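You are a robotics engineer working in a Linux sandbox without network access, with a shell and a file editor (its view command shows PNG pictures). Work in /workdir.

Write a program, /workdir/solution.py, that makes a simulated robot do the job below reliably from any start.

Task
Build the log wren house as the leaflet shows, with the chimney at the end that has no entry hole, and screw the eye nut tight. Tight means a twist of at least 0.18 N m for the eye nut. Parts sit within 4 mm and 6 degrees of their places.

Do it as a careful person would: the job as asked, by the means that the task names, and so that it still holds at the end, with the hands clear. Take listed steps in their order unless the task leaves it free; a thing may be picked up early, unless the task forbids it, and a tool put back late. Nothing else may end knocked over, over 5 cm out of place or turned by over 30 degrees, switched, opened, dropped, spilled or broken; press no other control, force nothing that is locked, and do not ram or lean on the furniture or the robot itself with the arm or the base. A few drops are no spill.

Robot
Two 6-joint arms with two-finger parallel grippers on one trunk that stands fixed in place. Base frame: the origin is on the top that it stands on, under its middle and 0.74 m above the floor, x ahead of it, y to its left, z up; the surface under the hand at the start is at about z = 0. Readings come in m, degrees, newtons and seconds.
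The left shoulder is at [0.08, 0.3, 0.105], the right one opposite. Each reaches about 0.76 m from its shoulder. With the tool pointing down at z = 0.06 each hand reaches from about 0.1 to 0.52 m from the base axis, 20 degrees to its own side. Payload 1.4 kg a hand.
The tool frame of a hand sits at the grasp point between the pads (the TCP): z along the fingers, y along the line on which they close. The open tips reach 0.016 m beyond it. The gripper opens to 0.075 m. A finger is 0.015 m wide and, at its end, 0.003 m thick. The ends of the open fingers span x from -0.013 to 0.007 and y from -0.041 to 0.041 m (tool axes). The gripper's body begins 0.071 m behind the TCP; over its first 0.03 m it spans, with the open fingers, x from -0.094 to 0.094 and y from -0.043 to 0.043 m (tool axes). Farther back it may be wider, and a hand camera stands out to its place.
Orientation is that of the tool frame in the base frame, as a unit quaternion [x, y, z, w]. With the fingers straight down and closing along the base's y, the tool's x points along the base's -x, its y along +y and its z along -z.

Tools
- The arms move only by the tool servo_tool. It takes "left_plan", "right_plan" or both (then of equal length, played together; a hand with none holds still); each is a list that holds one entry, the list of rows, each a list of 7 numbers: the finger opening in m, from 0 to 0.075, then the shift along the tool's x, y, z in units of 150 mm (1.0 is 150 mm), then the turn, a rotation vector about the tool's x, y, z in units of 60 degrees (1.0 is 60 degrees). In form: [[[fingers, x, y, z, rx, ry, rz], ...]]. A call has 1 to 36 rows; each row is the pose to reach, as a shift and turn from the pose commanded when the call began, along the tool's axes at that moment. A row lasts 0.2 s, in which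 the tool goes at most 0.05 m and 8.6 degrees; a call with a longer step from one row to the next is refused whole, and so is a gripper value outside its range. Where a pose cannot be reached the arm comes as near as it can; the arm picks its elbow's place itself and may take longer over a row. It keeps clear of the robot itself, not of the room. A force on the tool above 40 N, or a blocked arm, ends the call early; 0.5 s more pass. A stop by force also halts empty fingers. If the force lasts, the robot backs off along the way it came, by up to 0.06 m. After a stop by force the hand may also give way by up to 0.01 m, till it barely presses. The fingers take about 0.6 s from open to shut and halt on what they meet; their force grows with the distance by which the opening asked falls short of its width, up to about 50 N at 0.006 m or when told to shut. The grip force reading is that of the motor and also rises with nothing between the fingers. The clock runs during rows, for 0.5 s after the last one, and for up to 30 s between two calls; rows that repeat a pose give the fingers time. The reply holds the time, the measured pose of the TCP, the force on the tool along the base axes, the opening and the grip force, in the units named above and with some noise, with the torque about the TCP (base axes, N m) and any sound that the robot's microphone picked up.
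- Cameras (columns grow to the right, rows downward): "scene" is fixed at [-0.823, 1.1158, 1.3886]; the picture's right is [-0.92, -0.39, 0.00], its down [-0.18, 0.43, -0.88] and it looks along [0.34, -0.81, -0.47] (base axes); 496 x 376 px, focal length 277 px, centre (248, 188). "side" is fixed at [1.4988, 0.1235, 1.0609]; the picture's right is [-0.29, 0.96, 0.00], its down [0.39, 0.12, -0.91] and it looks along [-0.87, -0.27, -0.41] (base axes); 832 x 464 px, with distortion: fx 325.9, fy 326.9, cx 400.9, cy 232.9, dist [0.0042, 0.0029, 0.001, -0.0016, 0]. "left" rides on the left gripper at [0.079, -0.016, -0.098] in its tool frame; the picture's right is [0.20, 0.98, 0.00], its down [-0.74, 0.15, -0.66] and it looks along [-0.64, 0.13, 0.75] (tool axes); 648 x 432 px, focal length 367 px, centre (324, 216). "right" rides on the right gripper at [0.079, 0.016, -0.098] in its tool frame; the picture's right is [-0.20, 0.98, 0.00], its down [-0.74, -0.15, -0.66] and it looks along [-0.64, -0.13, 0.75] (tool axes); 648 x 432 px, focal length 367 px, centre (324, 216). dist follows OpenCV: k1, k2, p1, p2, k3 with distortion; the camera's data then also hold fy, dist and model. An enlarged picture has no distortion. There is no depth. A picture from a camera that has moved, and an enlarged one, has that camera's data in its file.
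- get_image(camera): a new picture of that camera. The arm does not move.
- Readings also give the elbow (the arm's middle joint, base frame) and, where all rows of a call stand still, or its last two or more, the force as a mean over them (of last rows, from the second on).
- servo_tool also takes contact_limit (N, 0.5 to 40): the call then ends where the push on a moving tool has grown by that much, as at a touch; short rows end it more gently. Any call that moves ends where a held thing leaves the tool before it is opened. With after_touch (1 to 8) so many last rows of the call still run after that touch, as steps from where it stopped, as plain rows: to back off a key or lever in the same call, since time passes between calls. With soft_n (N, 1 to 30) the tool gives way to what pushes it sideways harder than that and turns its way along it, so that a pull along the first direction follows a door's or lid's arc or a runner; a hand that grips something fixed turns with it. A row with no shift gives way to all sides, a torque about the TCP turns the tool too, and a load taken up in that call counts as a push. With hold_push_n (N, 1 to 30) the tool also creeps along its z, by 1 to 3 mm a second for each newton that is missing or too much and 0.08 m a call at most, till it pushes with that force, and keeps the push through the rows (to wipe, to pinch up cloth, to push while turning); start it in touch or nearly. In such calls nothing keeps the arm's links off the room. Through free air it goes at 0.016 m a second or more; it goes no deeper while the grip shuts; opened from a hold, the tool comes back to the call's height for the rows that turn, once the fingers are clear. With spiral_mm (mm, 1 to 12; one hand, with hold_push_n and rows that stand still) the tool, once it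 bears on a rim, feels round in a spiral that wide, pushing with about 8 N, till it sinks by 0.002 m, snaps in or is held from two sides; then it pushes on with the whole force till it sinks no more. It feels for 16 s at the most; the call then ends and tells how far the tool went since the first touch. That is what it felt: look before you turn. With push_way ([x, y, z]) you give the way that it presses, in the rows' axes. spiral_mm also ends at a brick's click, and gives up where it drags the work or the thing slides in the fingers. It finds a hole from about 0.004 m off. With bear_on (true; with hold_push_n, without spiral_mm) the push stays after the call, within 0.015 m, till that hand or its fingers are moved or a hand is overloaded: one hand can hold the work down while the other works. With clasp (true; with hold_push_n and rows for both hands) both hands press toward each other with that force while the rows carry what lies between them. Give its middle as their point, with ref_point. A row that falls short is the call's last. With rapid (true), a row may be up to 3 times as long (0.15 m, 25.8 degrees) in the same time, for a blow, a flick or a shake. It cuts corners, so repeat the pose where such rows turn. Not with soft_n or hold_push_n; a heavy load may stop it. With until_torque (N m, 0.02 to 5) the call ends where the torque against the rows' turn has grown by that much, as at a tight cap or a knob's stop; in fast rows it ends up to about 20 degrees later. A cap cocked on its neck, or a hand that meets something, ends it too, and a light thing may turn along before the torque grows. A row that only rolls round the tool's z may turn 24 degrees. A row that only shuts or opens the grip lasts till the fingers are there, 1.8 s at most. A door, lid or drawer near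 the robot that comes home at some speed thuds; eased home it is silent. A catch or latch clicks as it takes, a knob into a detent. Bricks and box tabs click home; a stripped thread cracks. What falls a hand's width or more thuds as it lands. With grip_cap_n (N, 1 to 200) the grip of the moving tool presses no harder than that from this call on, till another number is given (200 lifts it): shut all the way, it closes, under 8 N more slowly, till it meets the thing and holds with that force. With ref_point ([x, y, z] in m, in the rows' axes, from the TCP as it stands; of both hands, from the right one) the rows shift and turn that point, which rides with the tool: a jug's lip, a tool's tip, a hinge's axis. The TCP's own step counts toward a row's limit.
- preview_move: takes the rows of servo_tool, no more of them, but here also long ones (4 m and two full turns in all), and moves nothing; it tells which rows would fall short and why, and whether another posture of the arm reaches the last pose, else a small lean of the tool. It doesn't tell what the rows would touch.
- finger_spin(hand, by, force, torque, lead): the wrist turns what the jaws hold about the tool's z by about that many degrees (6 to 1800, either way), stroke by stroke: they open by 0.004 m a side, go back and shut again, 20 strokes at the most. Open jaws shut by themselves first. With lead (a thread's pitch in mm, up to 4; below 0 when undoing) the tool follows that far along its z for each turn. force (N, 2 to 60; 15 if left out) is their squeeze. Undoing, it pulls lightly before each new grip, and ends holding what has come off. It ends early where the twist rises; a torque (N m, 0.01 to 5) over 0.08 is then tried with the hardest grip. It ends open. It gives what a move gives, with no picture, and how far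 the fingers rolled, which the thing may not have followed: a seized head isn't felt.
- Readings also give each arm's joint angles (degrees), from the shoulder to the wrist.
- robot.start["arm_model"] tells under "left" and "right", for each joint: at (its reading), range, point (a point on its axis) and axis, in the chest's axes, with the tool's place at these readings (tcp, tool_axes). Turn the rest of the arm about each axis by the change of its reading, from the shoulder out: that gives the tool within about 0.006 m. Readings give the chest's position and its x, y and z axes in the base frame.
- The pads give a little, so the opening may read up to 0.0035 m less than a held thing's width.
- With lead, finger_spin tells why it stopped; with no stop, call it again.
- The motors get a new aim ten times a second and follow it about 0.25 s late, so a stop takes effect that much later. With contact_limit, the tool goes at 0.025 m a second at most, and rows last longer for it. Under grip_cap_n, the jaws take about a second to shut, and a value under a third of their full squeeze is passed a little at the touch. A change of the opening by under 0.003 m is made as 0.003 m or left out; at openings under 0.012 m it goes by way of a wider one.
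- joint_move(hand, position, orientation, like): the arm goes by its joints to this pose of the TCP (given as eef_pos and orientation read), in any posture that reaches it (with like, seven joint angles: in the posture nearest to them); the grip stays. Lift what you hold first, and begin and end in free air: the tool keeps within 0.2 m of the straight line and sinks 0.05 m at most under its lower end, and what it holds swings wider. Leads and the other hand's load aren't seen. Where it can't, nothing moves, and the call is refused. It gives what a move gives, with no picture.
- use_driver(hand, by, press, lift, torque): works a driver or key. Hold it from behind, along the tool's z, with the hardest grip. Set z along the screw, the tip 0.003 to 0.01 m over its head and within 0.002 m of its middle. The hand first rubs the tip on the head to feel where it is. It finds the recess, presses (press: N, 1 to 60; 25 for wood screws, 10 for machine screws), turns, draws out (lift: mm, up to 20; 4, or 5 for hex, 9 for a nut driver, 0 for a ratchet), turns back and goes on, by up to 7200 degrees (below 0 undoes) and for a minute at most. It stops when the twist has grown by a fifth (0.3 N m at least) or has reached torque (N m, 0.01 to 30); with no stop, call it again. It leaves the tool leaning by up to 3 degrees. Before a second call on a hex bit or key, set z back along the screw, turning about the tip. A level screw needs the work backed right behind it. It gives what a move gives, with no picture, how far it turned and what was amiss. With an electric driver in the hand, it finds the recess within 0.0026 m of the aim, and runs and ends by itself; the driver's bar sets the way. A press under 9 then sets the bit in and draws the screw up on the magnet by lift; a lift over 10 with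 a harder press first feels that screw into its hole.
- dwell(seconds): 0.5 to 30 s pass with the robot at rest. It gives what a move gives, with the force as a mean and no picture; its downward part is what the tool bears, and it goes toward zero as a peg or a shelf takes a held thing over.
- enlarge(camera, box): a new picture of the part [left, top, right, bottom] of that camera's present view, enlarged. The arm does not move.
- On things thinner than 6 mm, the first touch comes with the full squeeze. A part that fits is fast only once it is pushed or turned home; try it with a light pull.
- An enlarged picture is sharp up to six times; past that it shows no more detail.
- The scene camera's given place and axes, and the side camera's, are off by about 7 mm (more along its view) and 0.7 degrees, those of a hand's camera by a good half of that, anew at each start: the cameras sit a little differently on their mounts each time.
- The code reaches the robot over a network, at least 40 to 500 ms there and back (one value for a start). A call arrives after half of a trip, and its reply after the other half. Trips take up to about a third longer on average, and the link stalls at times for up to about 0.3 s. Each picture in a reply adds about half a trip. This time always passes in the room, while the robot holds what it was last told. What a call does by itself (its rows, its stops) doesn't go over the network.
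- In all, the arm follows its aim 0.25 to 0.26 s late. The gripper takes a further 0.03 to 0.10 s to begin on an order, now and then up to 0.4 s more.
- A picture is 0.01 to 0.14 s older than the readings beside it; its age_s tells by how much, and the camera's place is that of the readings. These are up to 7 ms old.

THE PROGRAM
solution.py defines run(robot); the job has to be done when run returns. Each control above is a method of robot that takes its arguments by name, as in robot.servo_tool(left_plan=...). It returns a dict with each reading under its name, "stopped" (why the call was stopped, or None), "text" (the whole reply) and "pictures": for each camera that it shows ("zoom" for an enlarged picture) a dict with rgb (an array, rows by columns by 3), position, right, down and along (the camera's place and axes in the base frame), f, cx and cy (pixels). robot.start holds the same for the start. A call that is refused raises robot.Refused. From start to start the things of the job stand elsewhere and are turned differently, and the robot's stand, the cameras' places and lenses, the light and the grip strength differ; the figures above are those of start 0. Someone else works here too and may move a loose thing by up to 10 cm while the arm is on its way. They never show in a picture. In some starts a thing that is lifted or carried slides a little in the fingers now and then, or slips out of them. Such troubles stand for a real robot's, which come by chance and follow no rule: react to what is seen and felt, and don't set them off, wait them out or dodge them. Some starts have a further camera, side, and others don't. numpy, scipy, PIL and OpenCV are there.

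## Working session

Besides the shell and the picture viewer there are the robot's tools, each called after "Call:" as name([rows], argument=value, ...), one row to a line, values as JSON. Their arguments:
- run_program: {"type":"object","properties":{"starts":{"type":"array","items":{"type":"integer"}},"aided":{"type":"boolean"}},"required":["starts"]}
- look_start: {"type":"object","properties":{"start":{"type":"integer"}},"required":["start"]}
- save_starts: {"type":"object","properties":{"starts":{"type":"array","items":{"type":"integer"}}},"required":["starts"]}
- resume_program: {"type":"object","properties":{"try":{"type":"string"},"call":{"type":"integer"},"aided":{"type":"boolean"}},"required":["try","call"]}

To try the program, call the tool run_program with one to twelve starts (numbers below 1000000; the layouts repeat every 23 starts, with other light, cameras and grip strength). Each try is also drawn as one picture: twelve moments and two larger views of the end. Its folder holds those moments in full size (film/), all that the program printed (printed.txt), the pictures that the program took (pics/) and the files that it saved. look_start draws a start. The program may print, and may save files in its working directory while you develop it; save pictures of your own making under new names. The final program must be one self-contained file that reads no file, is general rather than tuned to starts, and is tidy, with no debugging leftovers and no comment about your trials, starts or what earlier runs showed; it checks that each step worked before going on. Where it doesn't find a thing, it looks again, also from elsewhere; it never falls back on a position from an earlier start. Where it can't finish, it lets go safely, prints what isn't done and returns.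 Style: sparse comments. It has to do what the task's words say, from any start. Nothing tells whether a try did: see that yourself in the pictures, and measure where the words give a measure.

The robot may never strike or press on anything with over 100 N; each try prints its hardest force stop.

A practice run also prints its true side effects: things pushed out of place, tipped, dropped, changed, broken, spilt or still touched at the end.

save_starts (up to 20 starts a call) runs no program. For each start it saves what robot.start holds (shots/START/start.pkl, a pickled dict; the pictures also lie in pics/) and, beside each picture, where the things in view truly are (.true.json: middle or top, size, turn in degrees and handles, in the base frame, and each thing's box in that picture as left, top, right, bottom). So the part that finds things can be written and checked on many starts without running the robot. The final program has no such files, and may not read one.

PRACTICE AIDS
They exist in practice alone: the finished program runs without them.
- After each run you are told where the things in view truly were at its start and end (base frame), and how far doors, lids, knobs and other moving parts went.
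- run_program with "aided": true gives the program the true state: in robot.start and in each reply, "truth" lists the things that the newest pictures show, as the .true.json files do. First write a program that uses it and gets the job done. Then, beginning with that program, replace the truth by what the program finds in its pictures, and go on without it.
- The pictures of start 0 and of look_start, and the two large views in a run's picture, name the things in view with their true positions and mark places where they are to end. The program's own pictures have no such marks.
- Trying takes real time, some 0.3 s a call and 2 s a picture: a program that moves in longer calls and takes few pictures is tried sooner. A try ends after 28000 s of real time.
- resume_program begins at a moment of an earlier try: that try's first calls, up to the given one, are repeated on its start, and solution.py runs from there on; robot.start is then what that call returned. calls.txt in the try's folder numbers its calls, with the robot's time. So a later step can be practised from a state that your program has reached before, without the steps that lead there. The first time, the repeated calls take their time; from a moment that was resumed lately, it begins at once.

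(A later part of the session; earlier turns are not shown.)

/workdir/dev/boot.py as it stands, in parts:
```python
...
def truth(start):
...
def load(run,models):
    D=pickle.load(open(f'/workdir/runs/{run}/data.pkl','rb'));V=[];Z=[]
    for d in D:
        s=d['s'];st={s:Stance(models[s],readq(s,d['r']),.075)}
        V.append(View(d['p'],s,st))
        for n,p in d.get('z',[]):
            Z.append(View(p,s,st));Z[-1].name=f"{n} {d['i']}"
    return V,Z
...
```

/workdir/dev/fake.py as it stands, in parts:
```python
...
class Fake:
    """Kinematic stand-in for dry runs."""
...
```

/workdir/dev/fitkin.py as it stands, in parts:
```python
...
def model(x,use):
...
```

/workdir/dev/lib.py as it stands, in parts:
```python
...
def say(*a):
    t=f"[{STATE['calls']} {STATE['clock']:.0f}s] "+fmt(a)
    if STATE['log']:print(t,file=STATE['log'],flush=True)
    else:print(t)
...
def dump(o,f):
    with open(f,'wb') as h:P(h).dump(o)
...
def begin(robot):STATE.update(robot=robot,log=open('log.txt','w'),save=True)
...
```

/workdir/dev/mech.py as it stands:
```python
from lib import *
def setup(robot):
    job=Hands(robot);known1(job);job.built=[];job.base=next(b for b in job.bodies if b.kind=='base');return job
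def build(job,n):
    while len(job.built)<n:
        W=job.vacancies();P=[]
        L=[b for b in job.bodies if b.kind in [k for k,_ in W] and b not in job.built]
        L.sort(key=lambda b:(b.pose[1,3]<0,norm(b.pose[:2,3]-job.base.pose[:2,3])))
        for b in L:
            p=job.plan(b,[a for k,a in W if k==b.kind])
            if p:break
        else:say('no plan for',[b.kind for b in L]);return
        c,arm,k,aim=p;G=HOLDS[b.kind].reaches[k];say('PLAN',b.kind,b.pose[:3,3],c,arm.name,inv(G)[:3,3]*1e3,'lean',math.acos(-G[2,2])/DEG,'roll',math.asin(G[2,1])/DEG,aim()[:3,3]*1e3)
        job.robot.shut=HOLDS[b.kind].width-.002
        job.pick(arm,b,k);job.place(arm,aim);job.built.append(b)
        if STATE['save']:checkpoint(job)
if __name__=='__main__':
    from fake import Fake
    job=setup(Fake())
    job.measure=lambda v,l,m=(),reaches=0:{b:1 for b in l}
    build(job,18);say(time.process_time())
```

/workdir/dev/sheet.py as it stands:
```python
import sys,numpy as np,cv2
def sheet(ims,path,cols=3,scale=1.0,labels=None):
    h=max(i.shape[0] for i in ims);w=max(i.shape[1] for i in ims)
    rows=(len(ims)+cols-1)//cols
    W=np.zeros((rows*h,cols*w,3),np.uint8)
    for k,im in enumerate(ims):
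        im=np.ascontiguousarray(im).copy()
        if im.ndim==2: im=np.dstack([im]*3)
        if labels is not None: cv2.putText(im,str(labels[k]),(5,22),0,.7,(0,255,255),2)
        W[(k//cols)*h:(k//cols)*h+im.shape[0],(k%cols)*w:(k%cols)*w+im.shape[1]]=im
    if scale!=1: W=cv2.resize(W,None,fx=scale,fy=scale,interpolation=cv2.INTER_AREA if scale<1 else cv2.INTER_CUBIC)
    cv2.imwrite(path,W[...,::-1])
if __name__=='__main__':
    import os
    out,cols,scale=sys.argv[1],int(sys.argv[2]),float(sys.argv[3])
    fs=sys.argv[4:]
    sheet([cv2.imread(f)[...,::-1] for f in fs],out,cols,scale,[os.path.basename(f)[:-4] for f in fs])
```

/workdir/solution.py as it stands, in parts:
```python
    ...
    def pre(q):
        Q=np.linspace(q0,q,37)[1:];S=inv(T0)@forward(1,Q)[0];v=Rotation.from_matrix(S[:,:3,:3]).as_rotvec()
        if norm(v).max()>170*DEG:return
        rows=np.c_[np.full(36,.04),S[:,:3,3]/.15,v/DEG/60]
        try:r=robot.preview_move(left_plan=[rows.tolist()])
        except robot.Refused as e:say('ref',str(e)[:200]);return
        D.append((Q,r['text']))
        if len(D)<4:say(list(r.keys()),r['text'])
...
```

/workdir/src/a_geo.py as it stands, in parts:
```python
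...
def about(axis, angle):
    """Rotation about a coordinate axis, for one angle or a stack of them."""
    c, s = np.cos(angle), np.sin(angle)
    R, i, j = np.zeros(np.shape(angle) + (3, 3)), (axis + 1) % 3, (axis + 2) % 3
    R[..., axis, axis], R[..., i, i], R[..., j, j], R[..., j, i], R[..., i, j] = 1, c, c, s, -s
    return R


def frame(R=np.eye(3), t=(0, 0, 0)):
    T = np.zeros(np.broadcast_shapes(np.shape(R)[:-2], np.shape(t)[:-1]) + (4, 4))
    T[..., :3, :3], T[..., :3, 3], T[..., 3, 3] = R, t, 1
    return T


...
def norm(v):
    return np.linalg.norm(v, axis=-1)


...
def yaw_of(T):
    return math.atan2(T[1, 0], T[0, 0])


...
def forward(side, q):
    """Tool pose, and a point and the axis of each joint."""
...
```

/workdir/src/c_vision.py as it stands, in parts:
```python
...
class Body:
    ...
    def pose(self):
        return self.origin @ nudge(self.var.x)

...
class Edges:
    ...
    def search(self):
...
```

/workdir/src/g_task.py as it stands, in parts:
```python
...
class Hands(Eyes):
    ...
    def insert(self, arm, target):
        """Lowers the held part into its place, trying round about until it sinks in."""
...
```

```bash
cd /workdir; cat dev/t19.py dev/fake.py dev/ed.py dev/show.py dev/boot.py dev/cal.py; cat solution.py; ls runs; cat runs/011*/log.txt | head -120
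```

```text
from lib import *
from fake import Fake
import re
D,qo=pickle.load(open(glob.glob('/workdir/runs/012*/pre.pkl')[0],'rb'))
job=Hands(Fake());arm=job.arms[1];arm.model.var.x=np.zeros(24);oth=job.arms[-1];oth.model.var.x=np.zeros(24)
def feats(Q):
    c,r=arm.balls(Q,.04);T,p,a=arm.chain(Q);n=len(r)-11
    h,rh=c[:,:n+3],r[:n+3]
    col=np.array([(.06,.3,z) for z in(.02,.05)]);f=[apart(h,rh,col,.04).min(1)]
    sh=p[:,1,None]+a[:,1,None]*np.array([-.02,0,.02])[:,None]
    f.append((norm(h[:,:,None]-sh[:,None]).min(-1)-rh-.04).min(1))
    up=p[:,1,None]+(p[:,2]-p[:,1])[:,None]*np.linspace(.15,.9,8)[:,None]
    f.append((norm(h[:,:n,None]-up[:,None]).min(-1)-rh[:n]-.03).min(1))
    f.append((norm(c[...,:2])-r-.024).min(1))
    f.append((SHAPES['stand'].distance(c,.3)-r).min(1))
    o,ro=oth.balls(qo,.075);f.append(apart(c,r,o,ro).min(1))
    return np.array(f).T*1e3
ok=[];bad=[]
for k,(Q,t) in enumerate(D):
    F=feats(Q);m=re.search(r'short: row (\d+)',t)
    if m:
        i=int(m.group(1))-1;ok.append(F[:i]);bad.append((k,F[i],F[i-1],re.search(r'\(row \d+: ([^;]*)',t).group(1),Q[i]))
    else:ok.append(F)
ok=np.vstack(ok);print('col shoulder upper mast stand other; least passed',ok.min(0),np.sort(ok,0)[10])
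for k,f,g,why,q in bad:
    if k%2==0 or k>180:print(k,f.round(),why[-14:],(q/DEG).round())
from lib import *
class Fake:
    """Kinematic stand-in for dry runs."""
    class Refused(Exception):pass
    def __init__(s):
        s.T={1:frame(DOWN,(.4,.297,.13)),-1:frame(DOWN,(.4,-.297,.13))};s.w={1:.075,-1:.075};s.t=0;s.start=s.reply();s.job=None
    def reply(s):
        r=dict(clock=s.t,stopped=None,text='')
        for k,n in((1,'left'),(-1,'right')):
            q=inverse(k,s.T[k])/DEG
            r.update({n+'_joint angles':np.insert(q*(-k,1,1,1,k,-k)+(0,0,0,0,90,0),2,0),n+'_eef_pos':s.T[k][:3,3],n+'_orientation':Rotation.from_matrix(s.T[k][:3,:3]).as_quat(),n+'_grip_width':s.w[k],n+'_ft_torque':[0,0,0]})
        return r
    def servo_tool(s,**kw):
        for k,n in((1,'left'),(-1,'right')):
            if n+'_plan' in kw:
                T0=s.T[k];rows=kw[n+'_plan'][0];assert len(rows)<=36
                for r in rows:
                    T=T0@frame(rot(np.array(r[4:])*60*DEG),np.array(r[1:4])*.15);d,a=gap(T,s.T[k]);assert d<.05 and a<8.6*DEG,(d,a/DEG);s.T[k]=T
                    s.w[k]=r[0] if r[0]>0 else getattr(s,'shut',.02)
                s.t+=.2*len(rows)+.8
        return s.reply()
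    def joint_move(s,hand,position,orientation,like):
        s.T[1 if hand=='left' else -1]=frame(Rotation.from_quat(orientation).as_matrix(),position);s.t+=1;return s.reply()
    def get_image(s,camera):return dict(pictures={camera:dict(rgb=np.zeros((432,648,3),np.uint8),f=366.9,cx=324,cy=216)})
    def enlarge(s,camera,box):return dict(pictures=dict(zoom=dict(rgb=np.zeros((432,648,3),np.uint8),f=366.9,cx=324,cy=216)))
    def dwell(s,seconds):s.t+=seconds;return s.reply()
def sub(f,a,b):
    f='/workdir/src/'+f if '/' not in f else f
    s=open(f).read();assert s.count(a)==1,(f,s.count(a),a);open(f,'w').write(s.replace(a,b))
def between(f,a,b,new):
    f='/workdir/src/'+f if '/' not in f else f
    s=open(f).read();i=s.index(a);j=s.index(b,i) if b else len(s);open(f,'w').write(s[:i]+new+s[j:])
from lib import *
run=sys.argv[1];ims=[];lab=[];raw='raw' in sys.argv
for k in sys.argv[2:]:
    if not k.isdigit():continue
    W,loose,marks,bodies=loadfit(run,k)
    for w in W[:4]:
        ims.append(w.rgb if raw else draw(w,[*loose,*marks],[b for b in bodies if b not in loose and b not in marks]));lab.append(k)
sheet(ims,'/workdir/v/a.png',3 if len(ims)>4 else 2,1 if len(ims)>4 else 1.3,lab)
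from lib import *
import json
from scipy.optimize import least_squares
def truth(start):
    T={}
    for f in glob.glob(f'/workdir/shots/{start}/pics/*.true.json'):
        for t in json.load(open(f))['things']:T[(t['name'],tuple(t['centre']))]=t
    out=[]
    for t in T.values():
        k={'notched log':'log','entry gable':'entry','plain gable':'plain','roof board':'roof'}[t['name']]
        out.append(Body(k,flat(*t['centre'][:2],(t['yaw']+(90 if k=='roof' else 0))*DEG,.011 if k=='log' else 0)))
    return out
def load(run,models):
    D=pickle.load(open(f'/workdir/runs/{run}/data.pkl','rb'));V=[];Z=[]
    for d in D:
        s=d['s'];st={s:Stance(models[s],readq(s,d['r']),.075)}
        V.append(View(d['p'],s,st))
        for n,p in d.get('z',[]):
            Z.append(View(p,s,st));Z[-1].name=f"{n} {d['i']}"
    return V,Z
def calib_sfm(run,V,models,W,sc):
    S=pickle.load(open(f'/workdir/runs/{run}/sfm.pkl','rb'))
    for s,m in models.items():
        idx=[i for i in range(len(V)) if V[i].side==s and S['cnt'][i]>60]
        def f(x):
            m.zero.x=x[:6];m.mount.x=x[6:];r=[]
            for i in idx:
                M=W@frame(S['R'][i],S['C'][i]*sc);C=V[i].camera()[0]
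                r+=[(M[:3,3]-C[:3,3])*1e3,rotvec(M[:3,:3]@C[:3,:3].T)/DEG*5]
            return np.concatenate(r+[x[:6]/m.zero.sigma,x[6:]/m.mount.sigma])
        r=least_squares(f,np.zeros(12));f(r.x);print(s,r.fun.std(),m.zero.x/DEG,m.mount.x[:3]*1e3,m.mount.x[3:]/DEG)
# crude own-finger mask from the pictures
def add_masks(V):
    M={}
    for s in(1,-1):
        med=np.median(np.array([v.rgb.max(2) for v in V if v.side==s]),0);m=(med<100).astype(np.uint8)
        M[s]=cv2.dilate(cv2.morphologyEx(m,cv2.MORPH_OPEN,np.ones((3,3))),np.ones((9,9)))>0
    def within(self,uv,margin=2):
        ok=((uv>margin)&(uv<self.size-1-margin)).all(-1)
        p=np.clip((uv-self.centre)*366.9/self.f+[323.5,215.5],0,[647,431]).astype(int)
        return ok&~M[self.side][p[...,1],p[...,0]]
    View.within=within
    return M
if __name__=='__main__':
    models={1:ArmModel(1),-1:ArmModel(-1)}
    V,_=load('005_start1',models);add_masks(V)
    calib_sfm('005_start1',V,models,nudge(np.r_[-14.5e-3,-5.35e-3,2.96e-3,np.array([-.42,1.69,.76])*DEG]),1.0177)
    B=truth(1)
    for b in B:b.loosen([.5,.5,.01],[.01,.01,.4])
    L=[b for b in B if b.kind=='log']
    t=time.time()
    free=[v for m in models.values() for v in(m.zero,m.mount,m.sag)]+[b.var for b in L]
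    E=fit(V[::2],L,free,others=[b for b in B if b.kind!='log'],reaches=(8,4,2))
    print(time.time()-t,np.mean(np.concatenate([e.agreement() for e in E])))
    for m in models.values():print(m.zero.x/DEG,m.sag.x/DEG,m.mount.x[:3]*1e3,m.mount.x[3:]/DEG)
    print(np.array([np.r_[b.var.x[:2]*1e3,b.var.x[5]/DEG] for b in L]).T)
    pickle.dump({s:(m.zero.x,m.sag.x,m.mount.x) for s,m in models.items()},open('cal1.pkl','wb'))
    B+=[Body('base',flat(.332,.031,0)),Body('cleats',flat(.332,.031,0)),Body('ridge',flat(.605,-.258,120*DEG)),Body('chimney',flat(.17,.129,.5))]
    sheet([draw(V[i],B) for i in(16,28,64,87)],'/workdir/v/a.png',2,1.3)
from truecam import *
def calibrate(run):
    S=pickle.load(open(f'/workdir/runs/{run}/sfm.pkl','rb'));Cs=pickle.load(open(f'/workdir/runs/{run}/cams.pkl','rb'))
    models={1:ArmModel(1),-1:ArmModel(-1)};V,_=load(run,models)
    for s,m in models.items():
        I=[i for i in range(92) if V[i].side==s and S['cnt'][i]>60];Lp=np.linalg.cholesky(m.var.info).T
        def f(y):
            m.var.x=y*m.UNITS;r=[]
            for i in I:
                C=V[i].camera()[0];r+=[(Cs[i][:3,3]-C[:3,3])*2e3,rotvec(Cs[i][:3,:3]@C[:3,:3].T)/DEG*10]
            return np.concatenate(r+[Lp@(m.var.x-m.var.mean)])
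        r=least_squares(f,m.USUAL,loss='soft_l1',f_scale=2);f(r.x);print(s,r.fun[:-24].std().round(2),(r.fun[-24:]**2).sum().round(1),r.x)
    return models
def models_of(start):
    models={1:ArmModel(1),-1:ArmModel(-1)}
    for s,x in pickle.load(open(f'/workdir/dev/cal{start}.pkl','rb')).items():models[s].var.x=x
    return models
if __name__=='__main__':
    for st in(1,2,6):pickle.dump({s:m.var.x for s,m in calibrate(f'005_start{st}').items()},open(f'cal{st}.pkl','wb'))
    D=pickle.load(open(f'/workdir/runs/005_start1/data.pkl','rb'))
    for s in(1,-1):
        m=ArmModel(s);h=('left','right')[s<0];A=[];b=[];R=[]
        for d in D:
            if d['s']!=s:continue
            p=d['p'];r=d['r'];Rc=Rotation.from_matrix(np.c_[p['right'],p['down'],p['along']]).as_matrix();Rt=forward(s,readq(s,r))[0][:3,:3]
            R.append(rotvec(m.camera[:3,:3].T@Rt.T@Rc)/DEG);A.append(np.c_[Rc@m.camera[:3,:3].T,np.eye(3)]);b.append(p['position']-r[h+'_eef_pos'])
        x,res=np.linalg.lstsq(np.vstack(A),np.concatenate(b),rcond=None)[:2];print(x*1e3,np.sqrt(res/len(b)/3)*1e3,np.mean(R,0),np.std(R,0))
import sys;sys.path.insert(0,'/workdir/dev')
from mech import *
def run(robot):
    begin(robot);job=setup(robot);arm=job.arms[1];rng=np.random.default_rng(0);D=[]
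    q0=arm.q.copy();T0=forward(1,q0)[0]
    def pre(q):
        Q=np.linspace(q0,q,37)[1:];S=inv(T0)@forward(1,Q)[0];v=Rotation.from_matrix(S[:,:3,:3]).as_rotvec()
        if norm(v).max()>170*DEG:return
        rows=np.c_[np.full(36,.04),S[:,:3,3]/.15,v/DEG/60]
        try:r=robot.preview_move(left_plan=[rows.tolist()])
        except robot.Refused as e:say('ref',str(e)[:200]);return
        D.append((Q,r['text']))
        if len(D)<4:say(list(r.keys()),r['text'])
    for box in (((.02,.18),(.17,.42),(.03,.2)),((-.02,.16),(-.08,.17),(.02,.2)),((.25,.5),(-.32,-.1),(.05,.3))):
        n=len(D)
        while len(D)<n+(90 if box[0][0]<.2 else 50):
            T=frame(rot(np.r_[rng.normal(size=2)*.4,0])@about(2,rng.uniform(-3.2,3.2))@DOWN,[rng.uniform(*b) for b in box]);q=inverse(1,T)
            if leeway(1,q)>2*DEG:pre(q)
    pickle.dump((D,job.arms[-1].q),open('pre.pkl','wb'))
002_start1
003_start1
004_start1
005_start1
005_start2
005_start6
006_start1
007_start1
008_start1
009_start1
010_start1
011_start1
012_start1
[0 0s] PLAN log [0.38 0.21 0.01] 2.30 left [-11.   0.   7.] lean 0.00 roll 0.00 [280.11  25.12  27.64]
[3 5s]  fit log 0.76 d=[1.55 0.17 0.3 ] [ 0.01 -0.35 -0.14]
[7 11s] grip log 20.00 [-1.13 -0.34  0.85]
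[9 13s]  fit log 0.76 d=[-2.08  0.36  0.84] [0.11 0.13 0.24]
[14 25s]  fit log 0.84 d=[-0.87  0.72 -0.35] [-1.06  0.41 -0.2 ] marks 0.77 [-0.    0.    0.    0.01  0.    0.  ] [ 0. -0. -0. -0. -0. -0.]
[15 27s]   hover [-0.43  0.23  8.68] [ 0.09 -0.01 -0.16  0.27 -0.08  0.31]
[16 30s]   peck [0. 0.] [ 0.01 -0.71 -0.41] [-0.3   0.19 -0.25] [-0.04  0.06 -0.59  0.84 -0.15  0.22]
[20 33s]  fit log 0.83 d=[-0.81  0.59  0.35] [-1.21  0.09 -0.15] marks 0.75 [ 0.12  0.04  0.02 -0.02  0.03  0.02] [ 0.   -0.    0.01  0.   -0.01 -0.01]
[20 33s] PLACED log [-0.81  0.59  0.35] [-1.21  0.09 -0.15] [280.7   25.93  27.99]
[20 33s] CHECKPOINT cpu 2.40
[20 33s] PLAN log [0.27 0.21 0.01] 2.61 left [-11.   0.   7.] lean 0.00 roll 0.00 [390.11  25.13  27.6 ]
[22 38s]  fit log 0.76 d=[-1.19  1.32  0.1 ] [ 0.03 -0.11 -0.02]
[26 45s] grip log 20.00 [1.13 0.25 0.13]
[28 47s]  fit log 0.77 d=[0.2  0.8  0.66] [ 0.1   0.24 -0.25]
[32 56s]  fit log 0.58 d=[ 0.16 -0.15 -0.13] [-0.5  -0.23  0.  ] marks 0.70 [-0.09 -0.01  0.    0.02 -0.01  0.04] [0.09 0.08 0.03 0.05 0.02 0.1 ]
[33 59s]   hover [-1.03 -1.34  6.1 ] [ 0.05  0.45 -0.3   0.61 -0.2   0.15]
[34 61s]   peck [0. 0.] [-1.35 -1.46  3.66] [-0.01  0.35 -0.09] [-0.1  -0.43 -0.66  1.34  0.25  0.  ]
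[35 63s]   hover [ 0.26  2.13 10.5 ] [ 0.04 -0.46  0.16 -0.5   0.36 -0.08]
[36 65s]   peck [0. 0.] [ 0.07 -0.03 -0.52] [-0.01 -0.16  0.06] [ 0.04 -0.17 -0.22  0.27 -0.12 -0.02]
[40 69s]  fit log 0.75 d=[ 0.19 -1.13  0.21] [-0.55 -0.1  -0.26] marks 0.75 [-0.12  0.02  0.03  0.04 -0.06  0.01] [-0.11 -0.06  0.08  0.11  0.09  0.02]
[40 69s] PLACED log [ 0.19 -1.13  0.21] [-0.55 -0.1  -0.26] [388.98  24.94  27.81]
[40 69s] CHECKPOINT cpu 4.04
[40 69s] PLAN log [0.32 0.23 0.01] 1.90 left [-11.   0.   7.] lean 0.00 roll 0.00 [335.41  80.45  38.61]
[42 73s]  fit log 0.80 d=[0.04 0.27 0.04] [ 0.   -0.08 -0.12]
[46 80s] grip log 20.00 [ 0.65  0.66 -0.13]
[48 82s]  fit log 0.76 d=[ 0.15  0.47 -0.46] [-0.03 -0.12 -0.19]
[52 92s]  fit log 0.68 d=[ 1.43 -1.33  0.06] [ 0.02  0.1  -0.25] marks 0.67 [-0.04 -0.   -0.03 -0.06 -0.01  0.06] [-0.17 -0.04 -0.    0.02 -0.02  0.02]
[53 94s]   hover [0.28 0.9  7.08] [ 0.05 -0.02  0.21 -0.2   0.15  0.23]
[54 97s]   peck [0. 0.] [-0.73  0.53  1.62] [0.01 0.06 0.01] [ 0.02 -0.36 -0.47  0.88 -0.03  0.01]
[58 100s]  fit log 0.78 d=[0.12 0.98 0.81] [ 0.42  0.06 -0.27] marks 0.79 [-0.02  0.05 -0.03 -0.1   0.1  -0.03] [-0.18 -0.1  -0.03  0.11  0.02  0.  ]
[58 100s] PLACED log [0.12 0.98 0.81] [ 0.42  0.06 -0.27] [335.24  81.48  39.42]
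[58 100s] CHECKPOINT cpu 5.18
[58 100s] PLAN log [0.43 0.22 0.01] 2.03 left [-11.   0.   7.] lean 0.00 roll 0.00 [334.71 -29.58  38.63]
[60 106s]  fit log 0.78 d=[-0.72  0.99  0.03] [-0.02  0.21 -0.05]
[64 112s] grip log 20.20 [ 0.79 -0.03  1.33]
[66 114s]  fit log 0.72 d=[ 0.39 -0.28  0.15] [ 0.1  -0.39 -0.12]
[71 132s]  fit log 0.73 d=[0.06 0.01 0.24] [ 0.22  0.12 -0.06] marks 0.64 [ 0.15 -0.03  0.01  0.01  0.12 -0.01] [-0.12 -0.05 -0.04  0.07  0.06  0.04]
[72 135s]   hover [-0.92  0.25  8.34] [ 0.06 -0.07  0.06  0.14 -0.3  -0.05]
[73 137s]   peck [0. 0.] [-1.35  1.4   3.57] [-0.01  0.1   0.03] [ 0.04 -0.56 -0.45  1.06 -0.08  0.01]
[74 139s]   hover [ 1.69 -0.73  9.75] [ 0.05 -0.08 -0.34 -0.04  0.12  0.  ]
[75 142s]   peck [0. 0.] [-0.92  0.37 -0.42] [ 0.07  0.13 -0.01] [-0.03 -0.12 -0.27  0.52 -0.05 -0.03]
[79 145s]  fit log 0.76 d=[-1.1   1.26  0.27] [ 0.55 -0.05 -0.1 ] marks 0.70 [ 0.16 -0.01  0.03  0.05  0.11 -0.03] [-0.16 -0.02  0.    0.02  0.09 -0.05]
[79 145s] PLACED log [-1.1   1.26  0.27] [ 0.55 -0.05 -0.1 ] [333.65 -28.7   38.9 ]
[79 145s] CHECKPOINT cpu 7.52
[79 145s] PLAN log [0.49 0.24 0.01] 1.84 left [-11.   0.   7.] lean 0.00 roll 0.00 [279.57  26.34  49.64]
[81 153s]  fit log 0.77 d=[-0.97  0.17 -0.01] [ 0.01  0.22 -0.01]
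[85 160s] grip log 20.00 [ 0.18 -0.51  0.05]
[87 162s]  fit log 0.76 d=[ 0.87  0.11 -0.98] [-0.09 -0.47 -0.48]
[90 168s]  fit log 0.78 d=[-0.71  0.11  0.58] [0.03 0.52 0.28] marks 0.71 [ 0.16  0.03 -0.02 -0.03  0.05  0.1 ] [-0.03  0.01  0.01  0.03  0.06  0.08]
[91 171s]   hover [ 0.03 -0.29  8.6 ] [-0.07 -0.13  0.01  0.03  0.07 -0.06]
[92 173s]   peck [0. 0.] [-1.8   0.03  4.5 ] [0.28 0.23 0.09] [ 0.01 -0.58 -0.8   1.4   0.36 -0.08]
[93 175s]   hover [-0.45  0.88  7.5 ] [-0.02  0.14 -0.07  0.01  0.38 -0.1 ]
[94 177s]   peck [0. 0.] [-0.74 -0.65  0.32] [-0.15  0.14  0.1 ] [ 0.01 -0.14 -0.46  0.79 -0.04 -0.08]
[98 181s]  fit log 0.73 d=[ 0.4  -1.17  1.01] [ 0.61  0.39 -0.31] marks 0.74 [-0.06  0.11 -0.01 -0.18  0.07  0.13] [-0.14  0.02  0.05  0.08  0.02 -0.05]
[98 181s] PLACED log [ 0.4  -1.17  1.01] [ 0.61  0.39 -0.31] [278.51  25.33  50.65]
[98 181s] CHECKPOINT cpu 10.08
[98 181s] PLAN log [0.15 0.24 0.01] 2.08 left [-11.   0.   7.] lean 0.00 roll 0.00 [389.46  25.39  49.6 ]
[99 185s] STOPPED servo_tool stopped in row 9 (left hand): the arm was blocked (arm near the robot's body); the commanded pose is now the measured one
[99 185s]   TEXT left hand out of reach, approached as far as the arm can: row 9 (row 9: the arm would meet the robot's body; short by 0.004 m and 0.0 degrees)
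[99 185s]   TEXT stops so far: 1
[99 185s]   TEXT stopped in row 9 (left hand): the arm was blocked (arm near the robot's body); the commanded pose is now the measured one
[99 185s] Traceback (most recent call last):
  File "solution.py", line 5, in run
    try:build(job,16)
        ~~~~~^^^^^^^^
  File "/workdir/dev/mech.py", line 15, in build
    job.pick(arm,b,k);job.place(arm,aim);job.built.append(b)
    ~~~~~~~~^^^^^^^^^
  File "/workdir/src/g_task.py", line 77, in pick
    self.go(arm, up @ body.pose @ G, OPEN)
    ~~~~~~~^^^^^^^^^^^^^^^^^^^^^^^^^^^^^^^
  File "/workdir/src/g_task.py", line 40, in go
    self.travel(arm, goal, width)
    ~~~~~~~~~~~^^^^^^^^^^^^^^^^^^
  File "/workdir/src/e_motion.py", line 226, in travel
    self.play(arm, rows, width, hold=2)
    ~~~~~~~~~^^^^^^^^^^^^^^^^^^^^^^^^^^
  File "/workdir/src/e_motion.py", line 149, in play
    raise Setback(reply["stopped"])
lib.Setback: stopped in row 9 (left hand): the arm was blocked (arm near the robot's body); the commanded pose is now the measured one
```

View /workdir/start0/pics/000_scene.png

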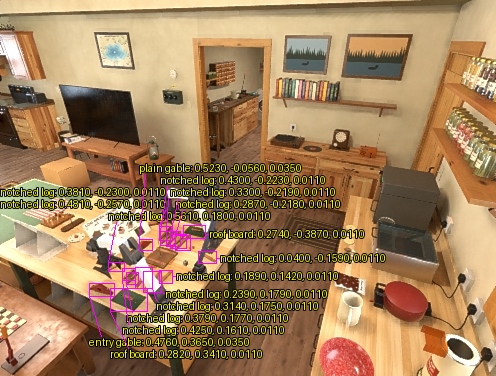

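```bash
cd /workdir/dev; cat > t20.py <<'E'
from lib import *
from boot import truth
import re
for s in range(20):
    B=truth(s)
    out=[]
    for b in B:
        p=b.pose[:2,3];sd=1 if p[1]>0 else -1
        r=norm(p-(.06,.3*sd))
        if r<.19 or p[0]<.13 or r>.5:out.append(f"{b.kind}({p[0]:.2f},{p[1]:.2f},{yaw_of(b.pose)/DEG:.0f}) r={r:.2f}")
    print(s,len(B),' '.join(out))
D,qo=pickle.load(open(glob.glob('/workdir/runs/012*/pre.pkl')[0],'rb'))
import matplotlib;matplotlib.use('Agg');import matplotlib.pyplot as plt
fig,ax=plt.subplots(1,2,figsize=(14,7))
for k,(Q,t) in enumerate(D[:180]):
    m=re.search(r'short: row (\d+)',t);i=int(m.group(1))-1 if m else 36
    T=forward(1,Q)[0]
    ax[0].plot(Q[:i,2]/DEG,Q[:i,3]/DEG,'.',c='g',ms=2)
    ax[1].plot(T[:i,0,3],T[:i,1,3],'.',c='g',ms=2)
    if m and norm(T[i,:2,3]-(.06,.3))<.19:
        ax[0].plot(Q[i,2]/DEG,Q[i,3]/DEG,'rx');ax[0].text(Q[i,2]/DEG,Q[i,3]/DEG,f"{Q[i,1]/DEG:.0f},{Q[i,4]/DEG:.0f},{Q[i,5]/DEG:.0f}",size=7);ax[1].plot(*T[i,:2,3],'rx')
plt.savefig('/workdir/v/a.png',dpi=90)
E
python t20.py
```

```text
0 16 log(0.04,-0.16,167) r=0.14 log(0.56,0.18,-112) r=0.52 plain(0.52,-0.06,87) r=0.52
1 16 log(0.15,0.24,-105) r=0.11 entry(0.57,0.36,-78) r=0.51 roof(0.22,-0.32,177) r=0.17
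2 16 log(0.10,-0.14,-20) r=0.16 log(0.52,0.02,96) r=0.54 log(0.21,-0.28,81) r=0.15 plain(0.59,0.10,78) r=0.56
3 16 log(0.19,0.24,-98) r=0.14
4 16 log(0.11,0.13,-110) r=0.17 log(0.15,-0.17,-74) r=0.16 entry(0.61,0.30,-78) r=0.55 plain(0.51,-0.01,-77) r=0.53 roof(0.22,0.34,179) r=0.17
5 16 log(0.12,0.11,11) r=0.20 log(0.19,-0.23,80) r=0.15 entry(0.61,0.23,-50) r=0.55
6 16 log(0.11,0.12,178) r=0.19 log(0.14,-0.20,-94) r=0.13 log(0.21,-0.20,-92) r=0.18 log(0.58,-0.26,144) r=0.52 entry(0.53,0.06,88) r=0.53 plain(0.48,-0.03,-86) r=0.50
7 16 log(0.12,-0.14,156) r=0.17 plain(0.64,-0.26,176) r=0.58 roof(0.24,0.34,169) r=0.18
8 16 log(0.20,0.21,117) r=0.16 log(0.18,-0.16,128) r=0.18 entry(0.59,0.37,98) r=0.53 plain(0.52,0.03,-48) r=0.53
9 16 log(0.55,0.10,-90) r=0.52 entry(0.57,0.30,-171) r=0.52 plain(0.48,-0.02,-104) r=0.51
10 16 log(0.13,0.15,-86) r=0.17 log(0.17,-0.23,-106) r=0.13 entry(0.61,0.25,169) r=0.55 plain(0.50,-0.05,-84) r=0.50
11 16 log(0.13,0.09,30) r=0.22 log(0.15,-0.20,-86) r=0.13 log(0.23,-0.26,-94) r=0.17 entry(0.51,-0.06,88) r=0.51 roof(0.22,0.27,-1) r=0.17
12 16 log(0.19,-0.22,-112) r=0.15
13 16 log(0.17,0.17,-102) r=0.17 log(0.11,-0.11,111) r=0.20 entry(0.63,0.35,-41) r=0.57 plain(0.55,0.01,83) r=0.57
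14 16 log(0.15,0.15,-104) r=0.18 entry(0.62,0.29,86) r=0.56 plain(0.51,-0.02,-92) r=0.53
15 16 log(0.17,0.25,-70) r=0.13 log(0.55,-0.14,-92) r=0.51 entry(0.63,0.35,80) r=0.57
16 16 log(0.18,-0.21,-29) r=0.15 entry(0.58,0.36,-176) r=0.53
17 16 log(0.13,0.18,-93) r=0.14 log(0.07,-0.12,39) r=0.18 log(0.21,-0.21,-87) r=0.17 entry(0.57,0.26,65) r=0.51 plain(0.47,-0.01,-91) r=0.51
18 16 log(0.20,0.18,-61) r=0.19 log(0.20,-0.22,-74) r=0.16 log(0.56,0.04,79) r=0.56 entry(0.59,0.31,-179) r=0.53
19 16 log(0.16,0.17,-77) r=0.16 log(0.17,-0.17,-53) r=0.17 entry(0.62,0.29,-176) r=0.56Traceback (most recent call last):
  File "/workdir/dev/t20.py", line 13, in <module>
    import matplotlib;matplotlib.use('Agg');import matplotlib.pyplot as plt
    ^^^^^^^^^^^^^^^^^
ModuleNotFoundError: No module named 'matplotlib'
```

```bash
cd /workdir/dev; cat > t20.py <<'E'
from lib import *
from fake import Fake
import re
D,qo=pickle.load(open(glob.glob('/workdir/runs/012*/pre.pkl')[0],'rb'))
print(D[0][1]);print(D[3][1])
job=Hands(Fake());arm=job.arms[1];arm.model.var.x=np.zeros(24)
rows=[]
for k,(Q,t) in enumerate(D[:180]):
    m=re.search(r'short: row (\d+)',t);i=int(m.group(1))-1 if m else 35
    T,p,a=forward(1,Q[i])
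    if norm(T[:2,3]-(.06,.3))<.22:
        w=p[4];r=np.hypot(*(w[:2]-(.06,.3)))
        rows.append((bool(m),r,w[2],Q[i]/DEG,np.hypot(*(T[:2,3]-(.06,.3))),T[2,3],re.search(r'\(row \d+: ([^;]*)',t).group(1)[-12:] if m else ''))
rows.sort(key=lambda r:r[1])
for r in rows[:75]:print('X' if r[0] else '.',f'w {r[1]*1e3:.0f} {r[2]*1e3:.0f} tcp {r[4]*1e3:.0f} {r[5]*1e3:.0f}',r[3].round().astype(int),r[6])
E
python t20.py
```

```text
left hand would fall short: row 36 (row 36: the arm would meet the robot's body; short by 0.006 m and 1.0 degrees; no clear posture reaches the last pose from here; it does with the tool turned by [-12.0, 5.0, 8.0] degrees about the base axes)
every row is in reach
. w 37 346 tcp 118 197 [ 31 -57 122  80  -5 -50] 
. w 40 297 tcp 104 146 [123 -60 134  81 -19 -30] 
. w 41 228 tcp 167 119 [-50 -78 154  56 -14 -78] 
. w 60 300 tcp 149 154 [ -35  -56  133   77    7 -111] 
. w 68 336 tcp 112 172 [-36 -51 124  78 -10  -3] 
X w 85 264 tcp 130 100 [ 71 -53 141  67  -2  49] robot's body
. w 85 300 tcp 197 186 [-33 -55 136  57 -18 -75] 
X w 86 290 tcp 114 120 [  0 -50 135  71  -2   0] robot's body
X w 88 293 tcp 101 124 [-38 -45 132  83   3 -59] robot's body
X w 91 309 tcp 91 141 [-86 -43 128  84  -6 -24] robot's body
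. w 95 292 tcp 117 131 [-32 -42 131  85  -6 -75] 
X w 95 288 tcp 89 126 [ 39 -42 132  84  14  17] robot's body
. w 102 266 tcp 132 97 [-63 -42 137  77  -8  96] 
X w 107 162 tcp 188 63 [-38 -42 161  45 -39 -80] robot's body
X w 109 273 tcp 72 105 [ 64 -38 134  83   2 -21] robot's body
X w 109 282 tcp 101 111 [ 57 -39 132  81   6 -55] robot's body
X w 110 280 tcp 94 123 [-82 -38 132  83  18  14] robot's body
. w 111 304 tcp 187 159 [ -90  -41  129   75  -10 -114] 
. w 117 267 tcp 130 97 [ 40 -38 135  77  -5  81] 
X w 117 256 tcp 112 84 [  7 -36 137  78 -15  82] robot's body
X w 118 288 tcp 94 131 [-116  -35  130   85   22   -9] robot's body
X w 119 262 tcp 128 97 [-46 -40 138  67 -18   2] robot's body
X w 119 245 tcp 69 81 [ 16 -34 139  79   8 -27] robot's body
. w 125 312 tcp 111 143 [-37 -35 124  82   5  10] 
X w 127 283 tcp 96 115 [ 68 -33 130  83  -3  42] robot's body
X w 127 247 tcp 111 87 [ 95 -32 138  79  -5 -67] robot's body
. w 128 279 tcp 129 111 [-25 -36 132  73  -4 -36] 
X w 129 217 tcp 141 46 [-43 -32 144  69 -12 113] robot's body
X w 131 218 tcp 119 72 [ 31 -28 143  74  15  62] robot's body
X w 133 220 tcp 123 75 [-16 -28 142  74 -16 -63] robot's body
. w 133 315 tcp 134 145 [-110  -34  123   78    0   29] 
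. w 135 223 tcp 160 54 [-50 -37 146  53  -5  45] 
X w 135 254 tcp 206 98 [-95 -44 144  41   3  11] robot's body
X w 136 240 tcp 86 75 [  1 -30 138  76  -7  31] robot's body
. w 137 322 tcp 151 161 [-66 -33 121  77  15  22] 
X w 138 275 tcp 132 131 [-58 -31 131  80 -38  29] robot's body
. w 139 233 tcp 119 70 [ 39 -31 140  68  -8 -31] 
X w 140 222 tcp 97 74 [  9 -22 139  84  35 -82] robot's body
. w 141 346 tcp 146 175 [-90 -30 114  85   6 -50] 
X w 141 254 tcp 104 96 [  5 -29 135  76 -17   3] robot's body
X w 146 225 tcp 115 83 [-66 -24 139  76  16  45] robot's body
X w 147 227 tcp 81 71 [-67 -22 138  80  20 -56] robot's body
X w 149 238 tcp 127 68 [-91 -26 137  75  17 -82] robot's body
X w 151 237 tcp 116 69 [102 -27 138  69   4 -33] robot's body
X w 152 240 tcp 109 74 [ 14 -21 134  85 -12 102] robot's body
. w 153 285 tcp 152 116 [-116  -30  128   72    1   43] 
. w 154 285 tcp 113 121 [-86 -25 126  84 -20  43] 
X w 156 220 tcp 90 61 [ 27 -20 138  76  13 -50] robot's body
X w 157 166 tcp 73 57 [-36  -6 144  78  32 -47] robot's body
X w 157 234 tcp 94 78 [ 11 -22 135  77   1  31] robot's body
X w 158 195 tcp 155 29 [-69 -25 146  51  -4 -45] robot's body
X w 161 256 tcp 99 97 [-116  -21  130   83    7  -49] robot's body
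. w 162 321 tcp 136 151 [-68 -25 117  84  -9  33] 
X w 164 236 tcp 145 69 [-89 -24 136  66  -1  49] robot's body
. w 164 185 tcp 200 89 [ -19  -11  141   74  -42 -114] 
X w 165 216 tcp 109 63 [-54 -16 136  79   0 -80] robot's body
X w 165 226 tcp 120 63 [-18 -22 137  68   3  25] robot's body
. w 166 248 tcp 105 90 [ 34 -20 131  79 -17  39] 
X w 168 247 tcp 129 85 [  9 -23 133  70 -16  11] robot's body
X w 169 196 tcp 108 47 [-14 -14 140  70   4  51] robot's body
. w 171 227 tcp 130 61 [-30 -21 136  66  -2  27] 
. w 173 262 tcp 180 93 [-72 -22 129  73   4 -95] 
X w 174 205 tcp 70 68 [ 75 -11 136  80  12 -38] robot's body
X w 175 241 tcp 78 99 [-100  -15  130   84    2   -1] robot's body
. w 176 333 tcp 161 163 [-50 -23 113  80   9 -13] 
. w 179 234 tcp 124 81 [ 70 -14 131  82  -1 -75] 
X w 179 188 tcp 87 50 [-45  -9 138  73  -3 -33] robot's body
. w 179 305 tcp 149 138 [-47 -21 118  81  17 -31] 
X w 179 226 tcp 156 56 [-54 -21 137  59  -6  22] robot's body
X w 179 216 tcp 97 66 [ 12 -14 135  73   4  -2] robot's body
X w 183 225 tcp 133 63 [ 83 -17 135  66 -10   4] robot's body
X w 184 194 tcp 112 38 [ 82 -12 139  64   5  -9] robot's body
. w 187 311 tcp 198 140 [-106  -23  119   70   -8   45] 
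. w 188 218 tcp 138 80 [-74 -12 133  74  17  38] 
X w 188 216 tcp 138 102 [ 77  -9 132  80 -42  30] robot's body
```

```bash
cd /workdir; cat > solution.py <<'E'
import sys;sys.path.insert(0,'/workdir/dev')
from mech import *
def run(robot):
    begin(robot);job=setup(robot);arm=job.arms[1];rng=np.random.default_rng(0);D=[]
    q0=arm.q.copy();T0=forward(1,q0)[0]
    while len(D)<500:
        q=np.array([rng.uniform(-70,10),rng.uniform(-50,10),108,rng.uniform(25,87),rng.normal()*18,rng.uniform(-116,116)])*DEG
        Q=np.r_[np.linspace(q0,q,6)[1:],np.linspace(q,q+np.eye(6)[2]*52*DEG,32)[1:]]
        T=forward(1,Q)[0]
        S=inv(T0)@T;v=Rotation.from_matrix(S[:,:3,:3]).as_rotvec()
        if norm(v).max()>175*DEG:continue
        w=rng.choice([.037,.075])
        rows=np.c_[np.full(36,w),S[:,:3,3]/.15,v/DEG/60]
        try:r=robot.preview_move(left_plan=[rows.tolist()])
        except robot.Refused as e:say('ref',str(e)[:200]);continue
        D.append((Q,w,r['text']))
    pickle.dump(D,open('pre.pkl','wb'))
E
```

```text
(no output)
```

Call:
run_program(starts=[1])

```text
start 1: the program ran to its end; ended at 125 s after 500 calls; force stops 0; side effects: none; picture: runs/013_start1/film.png
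truly, at the start (base frame, m): notched log middle [0.155, 0.242, 0.011], turned -105.0 degrees; notched log middle [0.271, 0.212, 0.011], turned -100.0 degrees; notched log middle [0.322, 0.227, 0.011], turned -90.0 degrees; notched log middle [0.376, 0.213, 0.011], turned -86.0 degrees; notched log middle [0.149, -0.119, 0.011], turned 66.0 degrees; notched log middle [0.43, 0.221, 0.011], turned -91.0 degrees; notched log middle [0.485, 0.241, 0.011], turned -101.0 degrees; notched log middle [0.267, -0.157, 0.011], turned -107.0 degrees; notched log middle [0.479, -0.209, 0.011], turned -82.0 degrees; notched log middle [0.329, -0.159, 0.011], turned -91.0 degrees; notched log middle [0.377, -0.158, 0.011], turned -84.0 degrees; notched log middle [0.429, -0.195, 0.011], turned -89.0 degrees; entry gable middle [0.568, 0.364, 0.035], turned -78.0 degrees; plain gable middle [0.472, 0.022, 0.035], turned -76.0 degrees; roof board middle [0.299, 0.388, 0.011], turned -95.0 degrees; roof board middle [0.224, -0.323, 0.011], turned 87.0 degrees
truly, at the end (base frame, m): notched log middle [0.155, 0.242, 0.011], turned -105.0 degrees; notched log middle [0.271, 0.212, 0.011], turned -100.0 degrees; notched log middle [0.322, 0.227, 0.011], turned -90.0 degrees; notched log middle [0.376, 0.213, 0.011], turned -86.0 degrees; notched log middle [0.149, -0.119, 0.011], turned 66.0 degrees; notched log middle [0.43, 0.221, 0.011], turned -91.0 degrees; notched log middle [0.485, 0.241, 0.011], turned -101.0 degrees; notched log middle [0.267, -0.157, 0.011], turned -107.0 degrees; notched log middle [0.479, -0.209, 0.011], turned -82.0 degrees; notched log middle [0.329, -0.159, 0.011], turned -91.0 degrees; notched log middle [0.377, -0.158, 0.011], turned -84.0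 degrees; notched log middle [0.429, -0.195, 0.011], turned -89.0 degrees; entry gable middle [0.568, 0.364, 0.035], turned -78.0 degrees; plain gable middle [0.472, 0.022, 0.035], turned -76.0 degrees; roof board middle [0.299, 0.388, 0.011], turned -95.0 degrees; roof board middle [0.224, -0.323, 0.011], turned 87.0 degrees
```

```bash
cd /workdir/dev; cat > t21.py <<'E'
from lib import *
import re
from scipy.optimize import least_squares
D=pickle.load(open(glob.glob('/workdir/runs/013*/pre.pkl')[0],'rb'))
from collections import Counter
print(Counter(re.sub(r'[-\d.]+','#',t)[:110] for Q,w,t in D).most_common(8))
B=[];W=[]
for Q,w,t in D:
    m=re.search(r'short: rows? (\d+)',t)
    if m and 'body' in t:
        i=int(m.group(1))-1
        if i>5:B.append((Q[i]+Q[i-1])/2);W.append(w)
B=np.array(B);W=np.array(W);print(len(B))
q=B/DEG
def design(q):
    a,b,c,d=(q[:,1]+20)/30,(q[:,3]-60)/30,q[:,4]/20,q[:,5]*DEG
    return np.c_[np.ones(len(q)),a,b,a*b,a*a,b*b,c,c*c,np.cos(d),np.sin(d),np.cos(2*d),np.sin(2*d),b*np.cos(d),c*np.sin(d),c*b]
A=design(q);x=np.linalg.lstsq(A,q[:,2],rcond=None)[0];r=q[:,2]-A@x;print(x,r.std(),np.percentile(r,[1,5,50,95,99]),np.corrcoef(r,W)[0,1])
for i in np.argsort(q[:,2])[::12]:print(q[i].round(),W[i])
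pickle.dump((B,W),open('guard.pkl','wb'))
E
python t21.py
```

```text
[('every row is in reach', 98), ("left hand would fall short: row #, #, #, #, #, #, #, #, #, #, #, #, # (row #: the arm would meet the robot's b", 34), ("left hand would fall short: row #, #, #, #, #, #, #, # (row #: the arm would meet the robot's body; short by #", 31), ("left hand would fall short: row #, #, #, #, #, #, #, #, #, # (row #: the arm would meet the robot's body; shor", 31), ("left hand would fall short: row #, #, #, #, #, #, #, #, #, #, #, #, #, # (row #: the arm would meet the robot'", 29), ("left hand would fall short: row #, #, #, #, #, #, #, #, #, #, # (row #: the arm would meet the robot's body; s", 25), ("left hand would fall short: row #, #, #, #, #, # (row #: the arm would meet the robot's body; short by # m and", 25), ("left hand would fall short: row #, #, #, #, #, #, #, #, #, #, #, # (row #: the arm would meet the robot's body", 24)]
402
[144.56  -2.16 -15.1    1.44  -1.76  -2.5    0.19   0.67   0.13   0.41  -4.16  -1.54   1.99   0.63   0.61] 3.6621207295454528 [-8.24 -6.14 -0.02  5.87  8.06] -0.0014492269287913419
[  4. -27. 126.  86.   6. -51.] 0.037
[-60. -34. 131.  79.   8.  -4.] 0.037
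[-15. -40. 132.  77.   7.  -5.] 0.075
[ -9.   8. 132.  77.  14.  -6.] 0.037
[ -9. -30. 134.  83.   7. -26.] 0.037
[-20.   7. 134.  83.  11. -90.] 0.037
[  8.  -0. 136.  82.   6. -98.] 0.075
[-62. -17. 137.  63.  19.  19.] 0.075
[-59. -10. 137.  69.  11. -24.] 0.037
[-13.  -3. 137.  75. -12.  69.] 0.075
[-51. -32. 139.  51.  25. -10.] 0.075
[-60. -37. 139.  82.  47. -64.] 0.075
[-48.  -8. 139.  59. -28.  36.] 0.075
[  5. -11. 141.  80. -38. 115.] 0.075
[  3. -22. 141.  69.  14.  35.] 0.037
[-58. -45. 142.  71.   6.  91.] 0.037
[ -8.   2. 142.  45.  -2.  22.] 0.037
[-20. -38. 144.  68.  -3. -99.] 0.075
[-56. -36. 144.  63. -28. -28.] 0.075
[-25. -39. 146.  43. -28.   0.] 0.037
[  6. -19. 146.  65.  -4. -84.] 0.075
[ -4. -47. 147.  58. -21.  -8.] 0.075
[-38.   1. 147.  53.   0.  82.] 0.075
[-33.  -0. 147.  57.  -5.  50.] 0.037
[ -2.  -9. 149.  58. -14. -59.] 0.037
[  4. -30. 151.  61. -21. 115.] 0.037
[-24.  -2. 151.  46. -30.  52.] 0.037
[-52. -11. 152.  44.  16. -91.] 0.075
[-59. -48. 152.  53. -29. -12.] 0.075
[  3. -41. 154.  36. -34. -12.] 0.037
[-15. -14. 156.  26.  -5.  12.] 0.037
[-40.  -8. 156.  35.   2.  31.] 0.075
[-27. -30. 157.  44. -29. -34.] 0.075
[-10. -39. 159.  49. -23.  52.] 0.037
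```

```bash
cd /workdir/dev; cat > t22.py <<'E'
from lib import *
from scipy.optimize import least_squares
B,W=pickle.load(open('guard.pkl','rb'))
T,p,a=forward(1,B)
print('z',np.percentile(T[:,2,3],[0,10,50,90]))
R1=about(2,B[:,0]);F1=frame(R1,p[:,1]);F2=frame(R1@about(1,B[:,1]),p[:,1])
def gaps(x,nh,n1,n2,T=T,F1=F1,F2=F2):
    h=x[:nh*4].reshape(-1,4);b=x[nh*4:].reshape(-1,4)
    H=put(T,h[:,:3]*MM);C=np.concatenate([put(F1,b[:n1,:3]*MM),put(F2,b[n1:,:3]*MM)],1)
    return norm(H[:,:,None]-C[:,None])/MM-h[:,3,None]-b[:,3]
h0=np.array([(-80,0,-65,20),(0,0,5,10),(0,40,-70,20),(0,-40,-70,20),(85,-16,-108,20),(-44,0,-130,35),(-40,0,-35,15)],float)
b0=np.array([(-20,0,-70,45),(0,0,0,50),(0,0,60,40),(0,0,120,40)],float)
rng=np.random.default_rng(0);best=None
for t in range(12):
    x0=np.r_[h0.ravel(),b0.ravel()];x1=x0+rng.normal(size=len(x0))*12
    def f(x):
        g=gaps(x,len(h0),2,2).reshape(len(B),-1)
        return np.r_[-1.0*np.log(np.exp(-g/1.0-(-g/1.0).max(1,keepdims=True)).sum(1))+g.min(1),(x-x0)/12]
    r=least_squares(f,x1,loss='soft_l1',f_scale=4,max_nfev=60)
    print(r.cost,r.fun[:len(B)].std())
    if best is None or r.cost<best.cost:best=r
x=best.x;print(x.reshape(-1,4).round());g=gaps(x,len(h0),2,2);k=g.reshape(len(B),-1).argmin(1)
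from collections import Counter
print(Counter(zip((k//4).tolist(),(k%4).tolist())));print(np.percentile(best.fun[:len(B)],[0,1,5,50,95,99,100]))
E
python t22.py
```

```text
z [-0.09 -0.03  0.04  0.1 ]
5365.975910321984 7.974606198822442
789.7185890804986 2.2154670696798693
3032.9929800720843 4.815362378608485
4703.290338521376 7.367041117916691
812.2328927060411 2.225557515095813
6734.055056850899 9.910741490277593
801.1383252684805 2.2299176821924536
3560.5203684553335 5.764837273318028
807.2431085893704 2.2196698518661875
3487.012473714858 5.708207503958982
1140.5116657143917 2.220753406672615
6175.039711129693 9.729013206697045
[[ -65.  -11.  -80.   56.]
 [  -2.    3.    5.    7.]
 [ -10.   52.  -62.   18.]
 [   2.  -57.  -63.    9.]
 [  89.  -19. -107.   15.]
 [ -44.    0. -240.  115.]
 [ -37.   -2.  -35.   16.]
 [ -24.   -5.  -68.   42.]
 [ -10.   -1.   -7.   50.]
 [ -25.    1.   58.   52.]
 [   6.    5.  255.  128.]]
Counter({(5, 3): 346, (4, 1): 29, (0, 1): 6, (5, 1): 5, (2, 1): 5, (3, 1): 3, (4, 3): 3, (4, 2): 3, (3, 0): 1, (4, 0): 1})
[-6.   -2.53 -1.7  -0.36  4.41  9.08 14.59]
```

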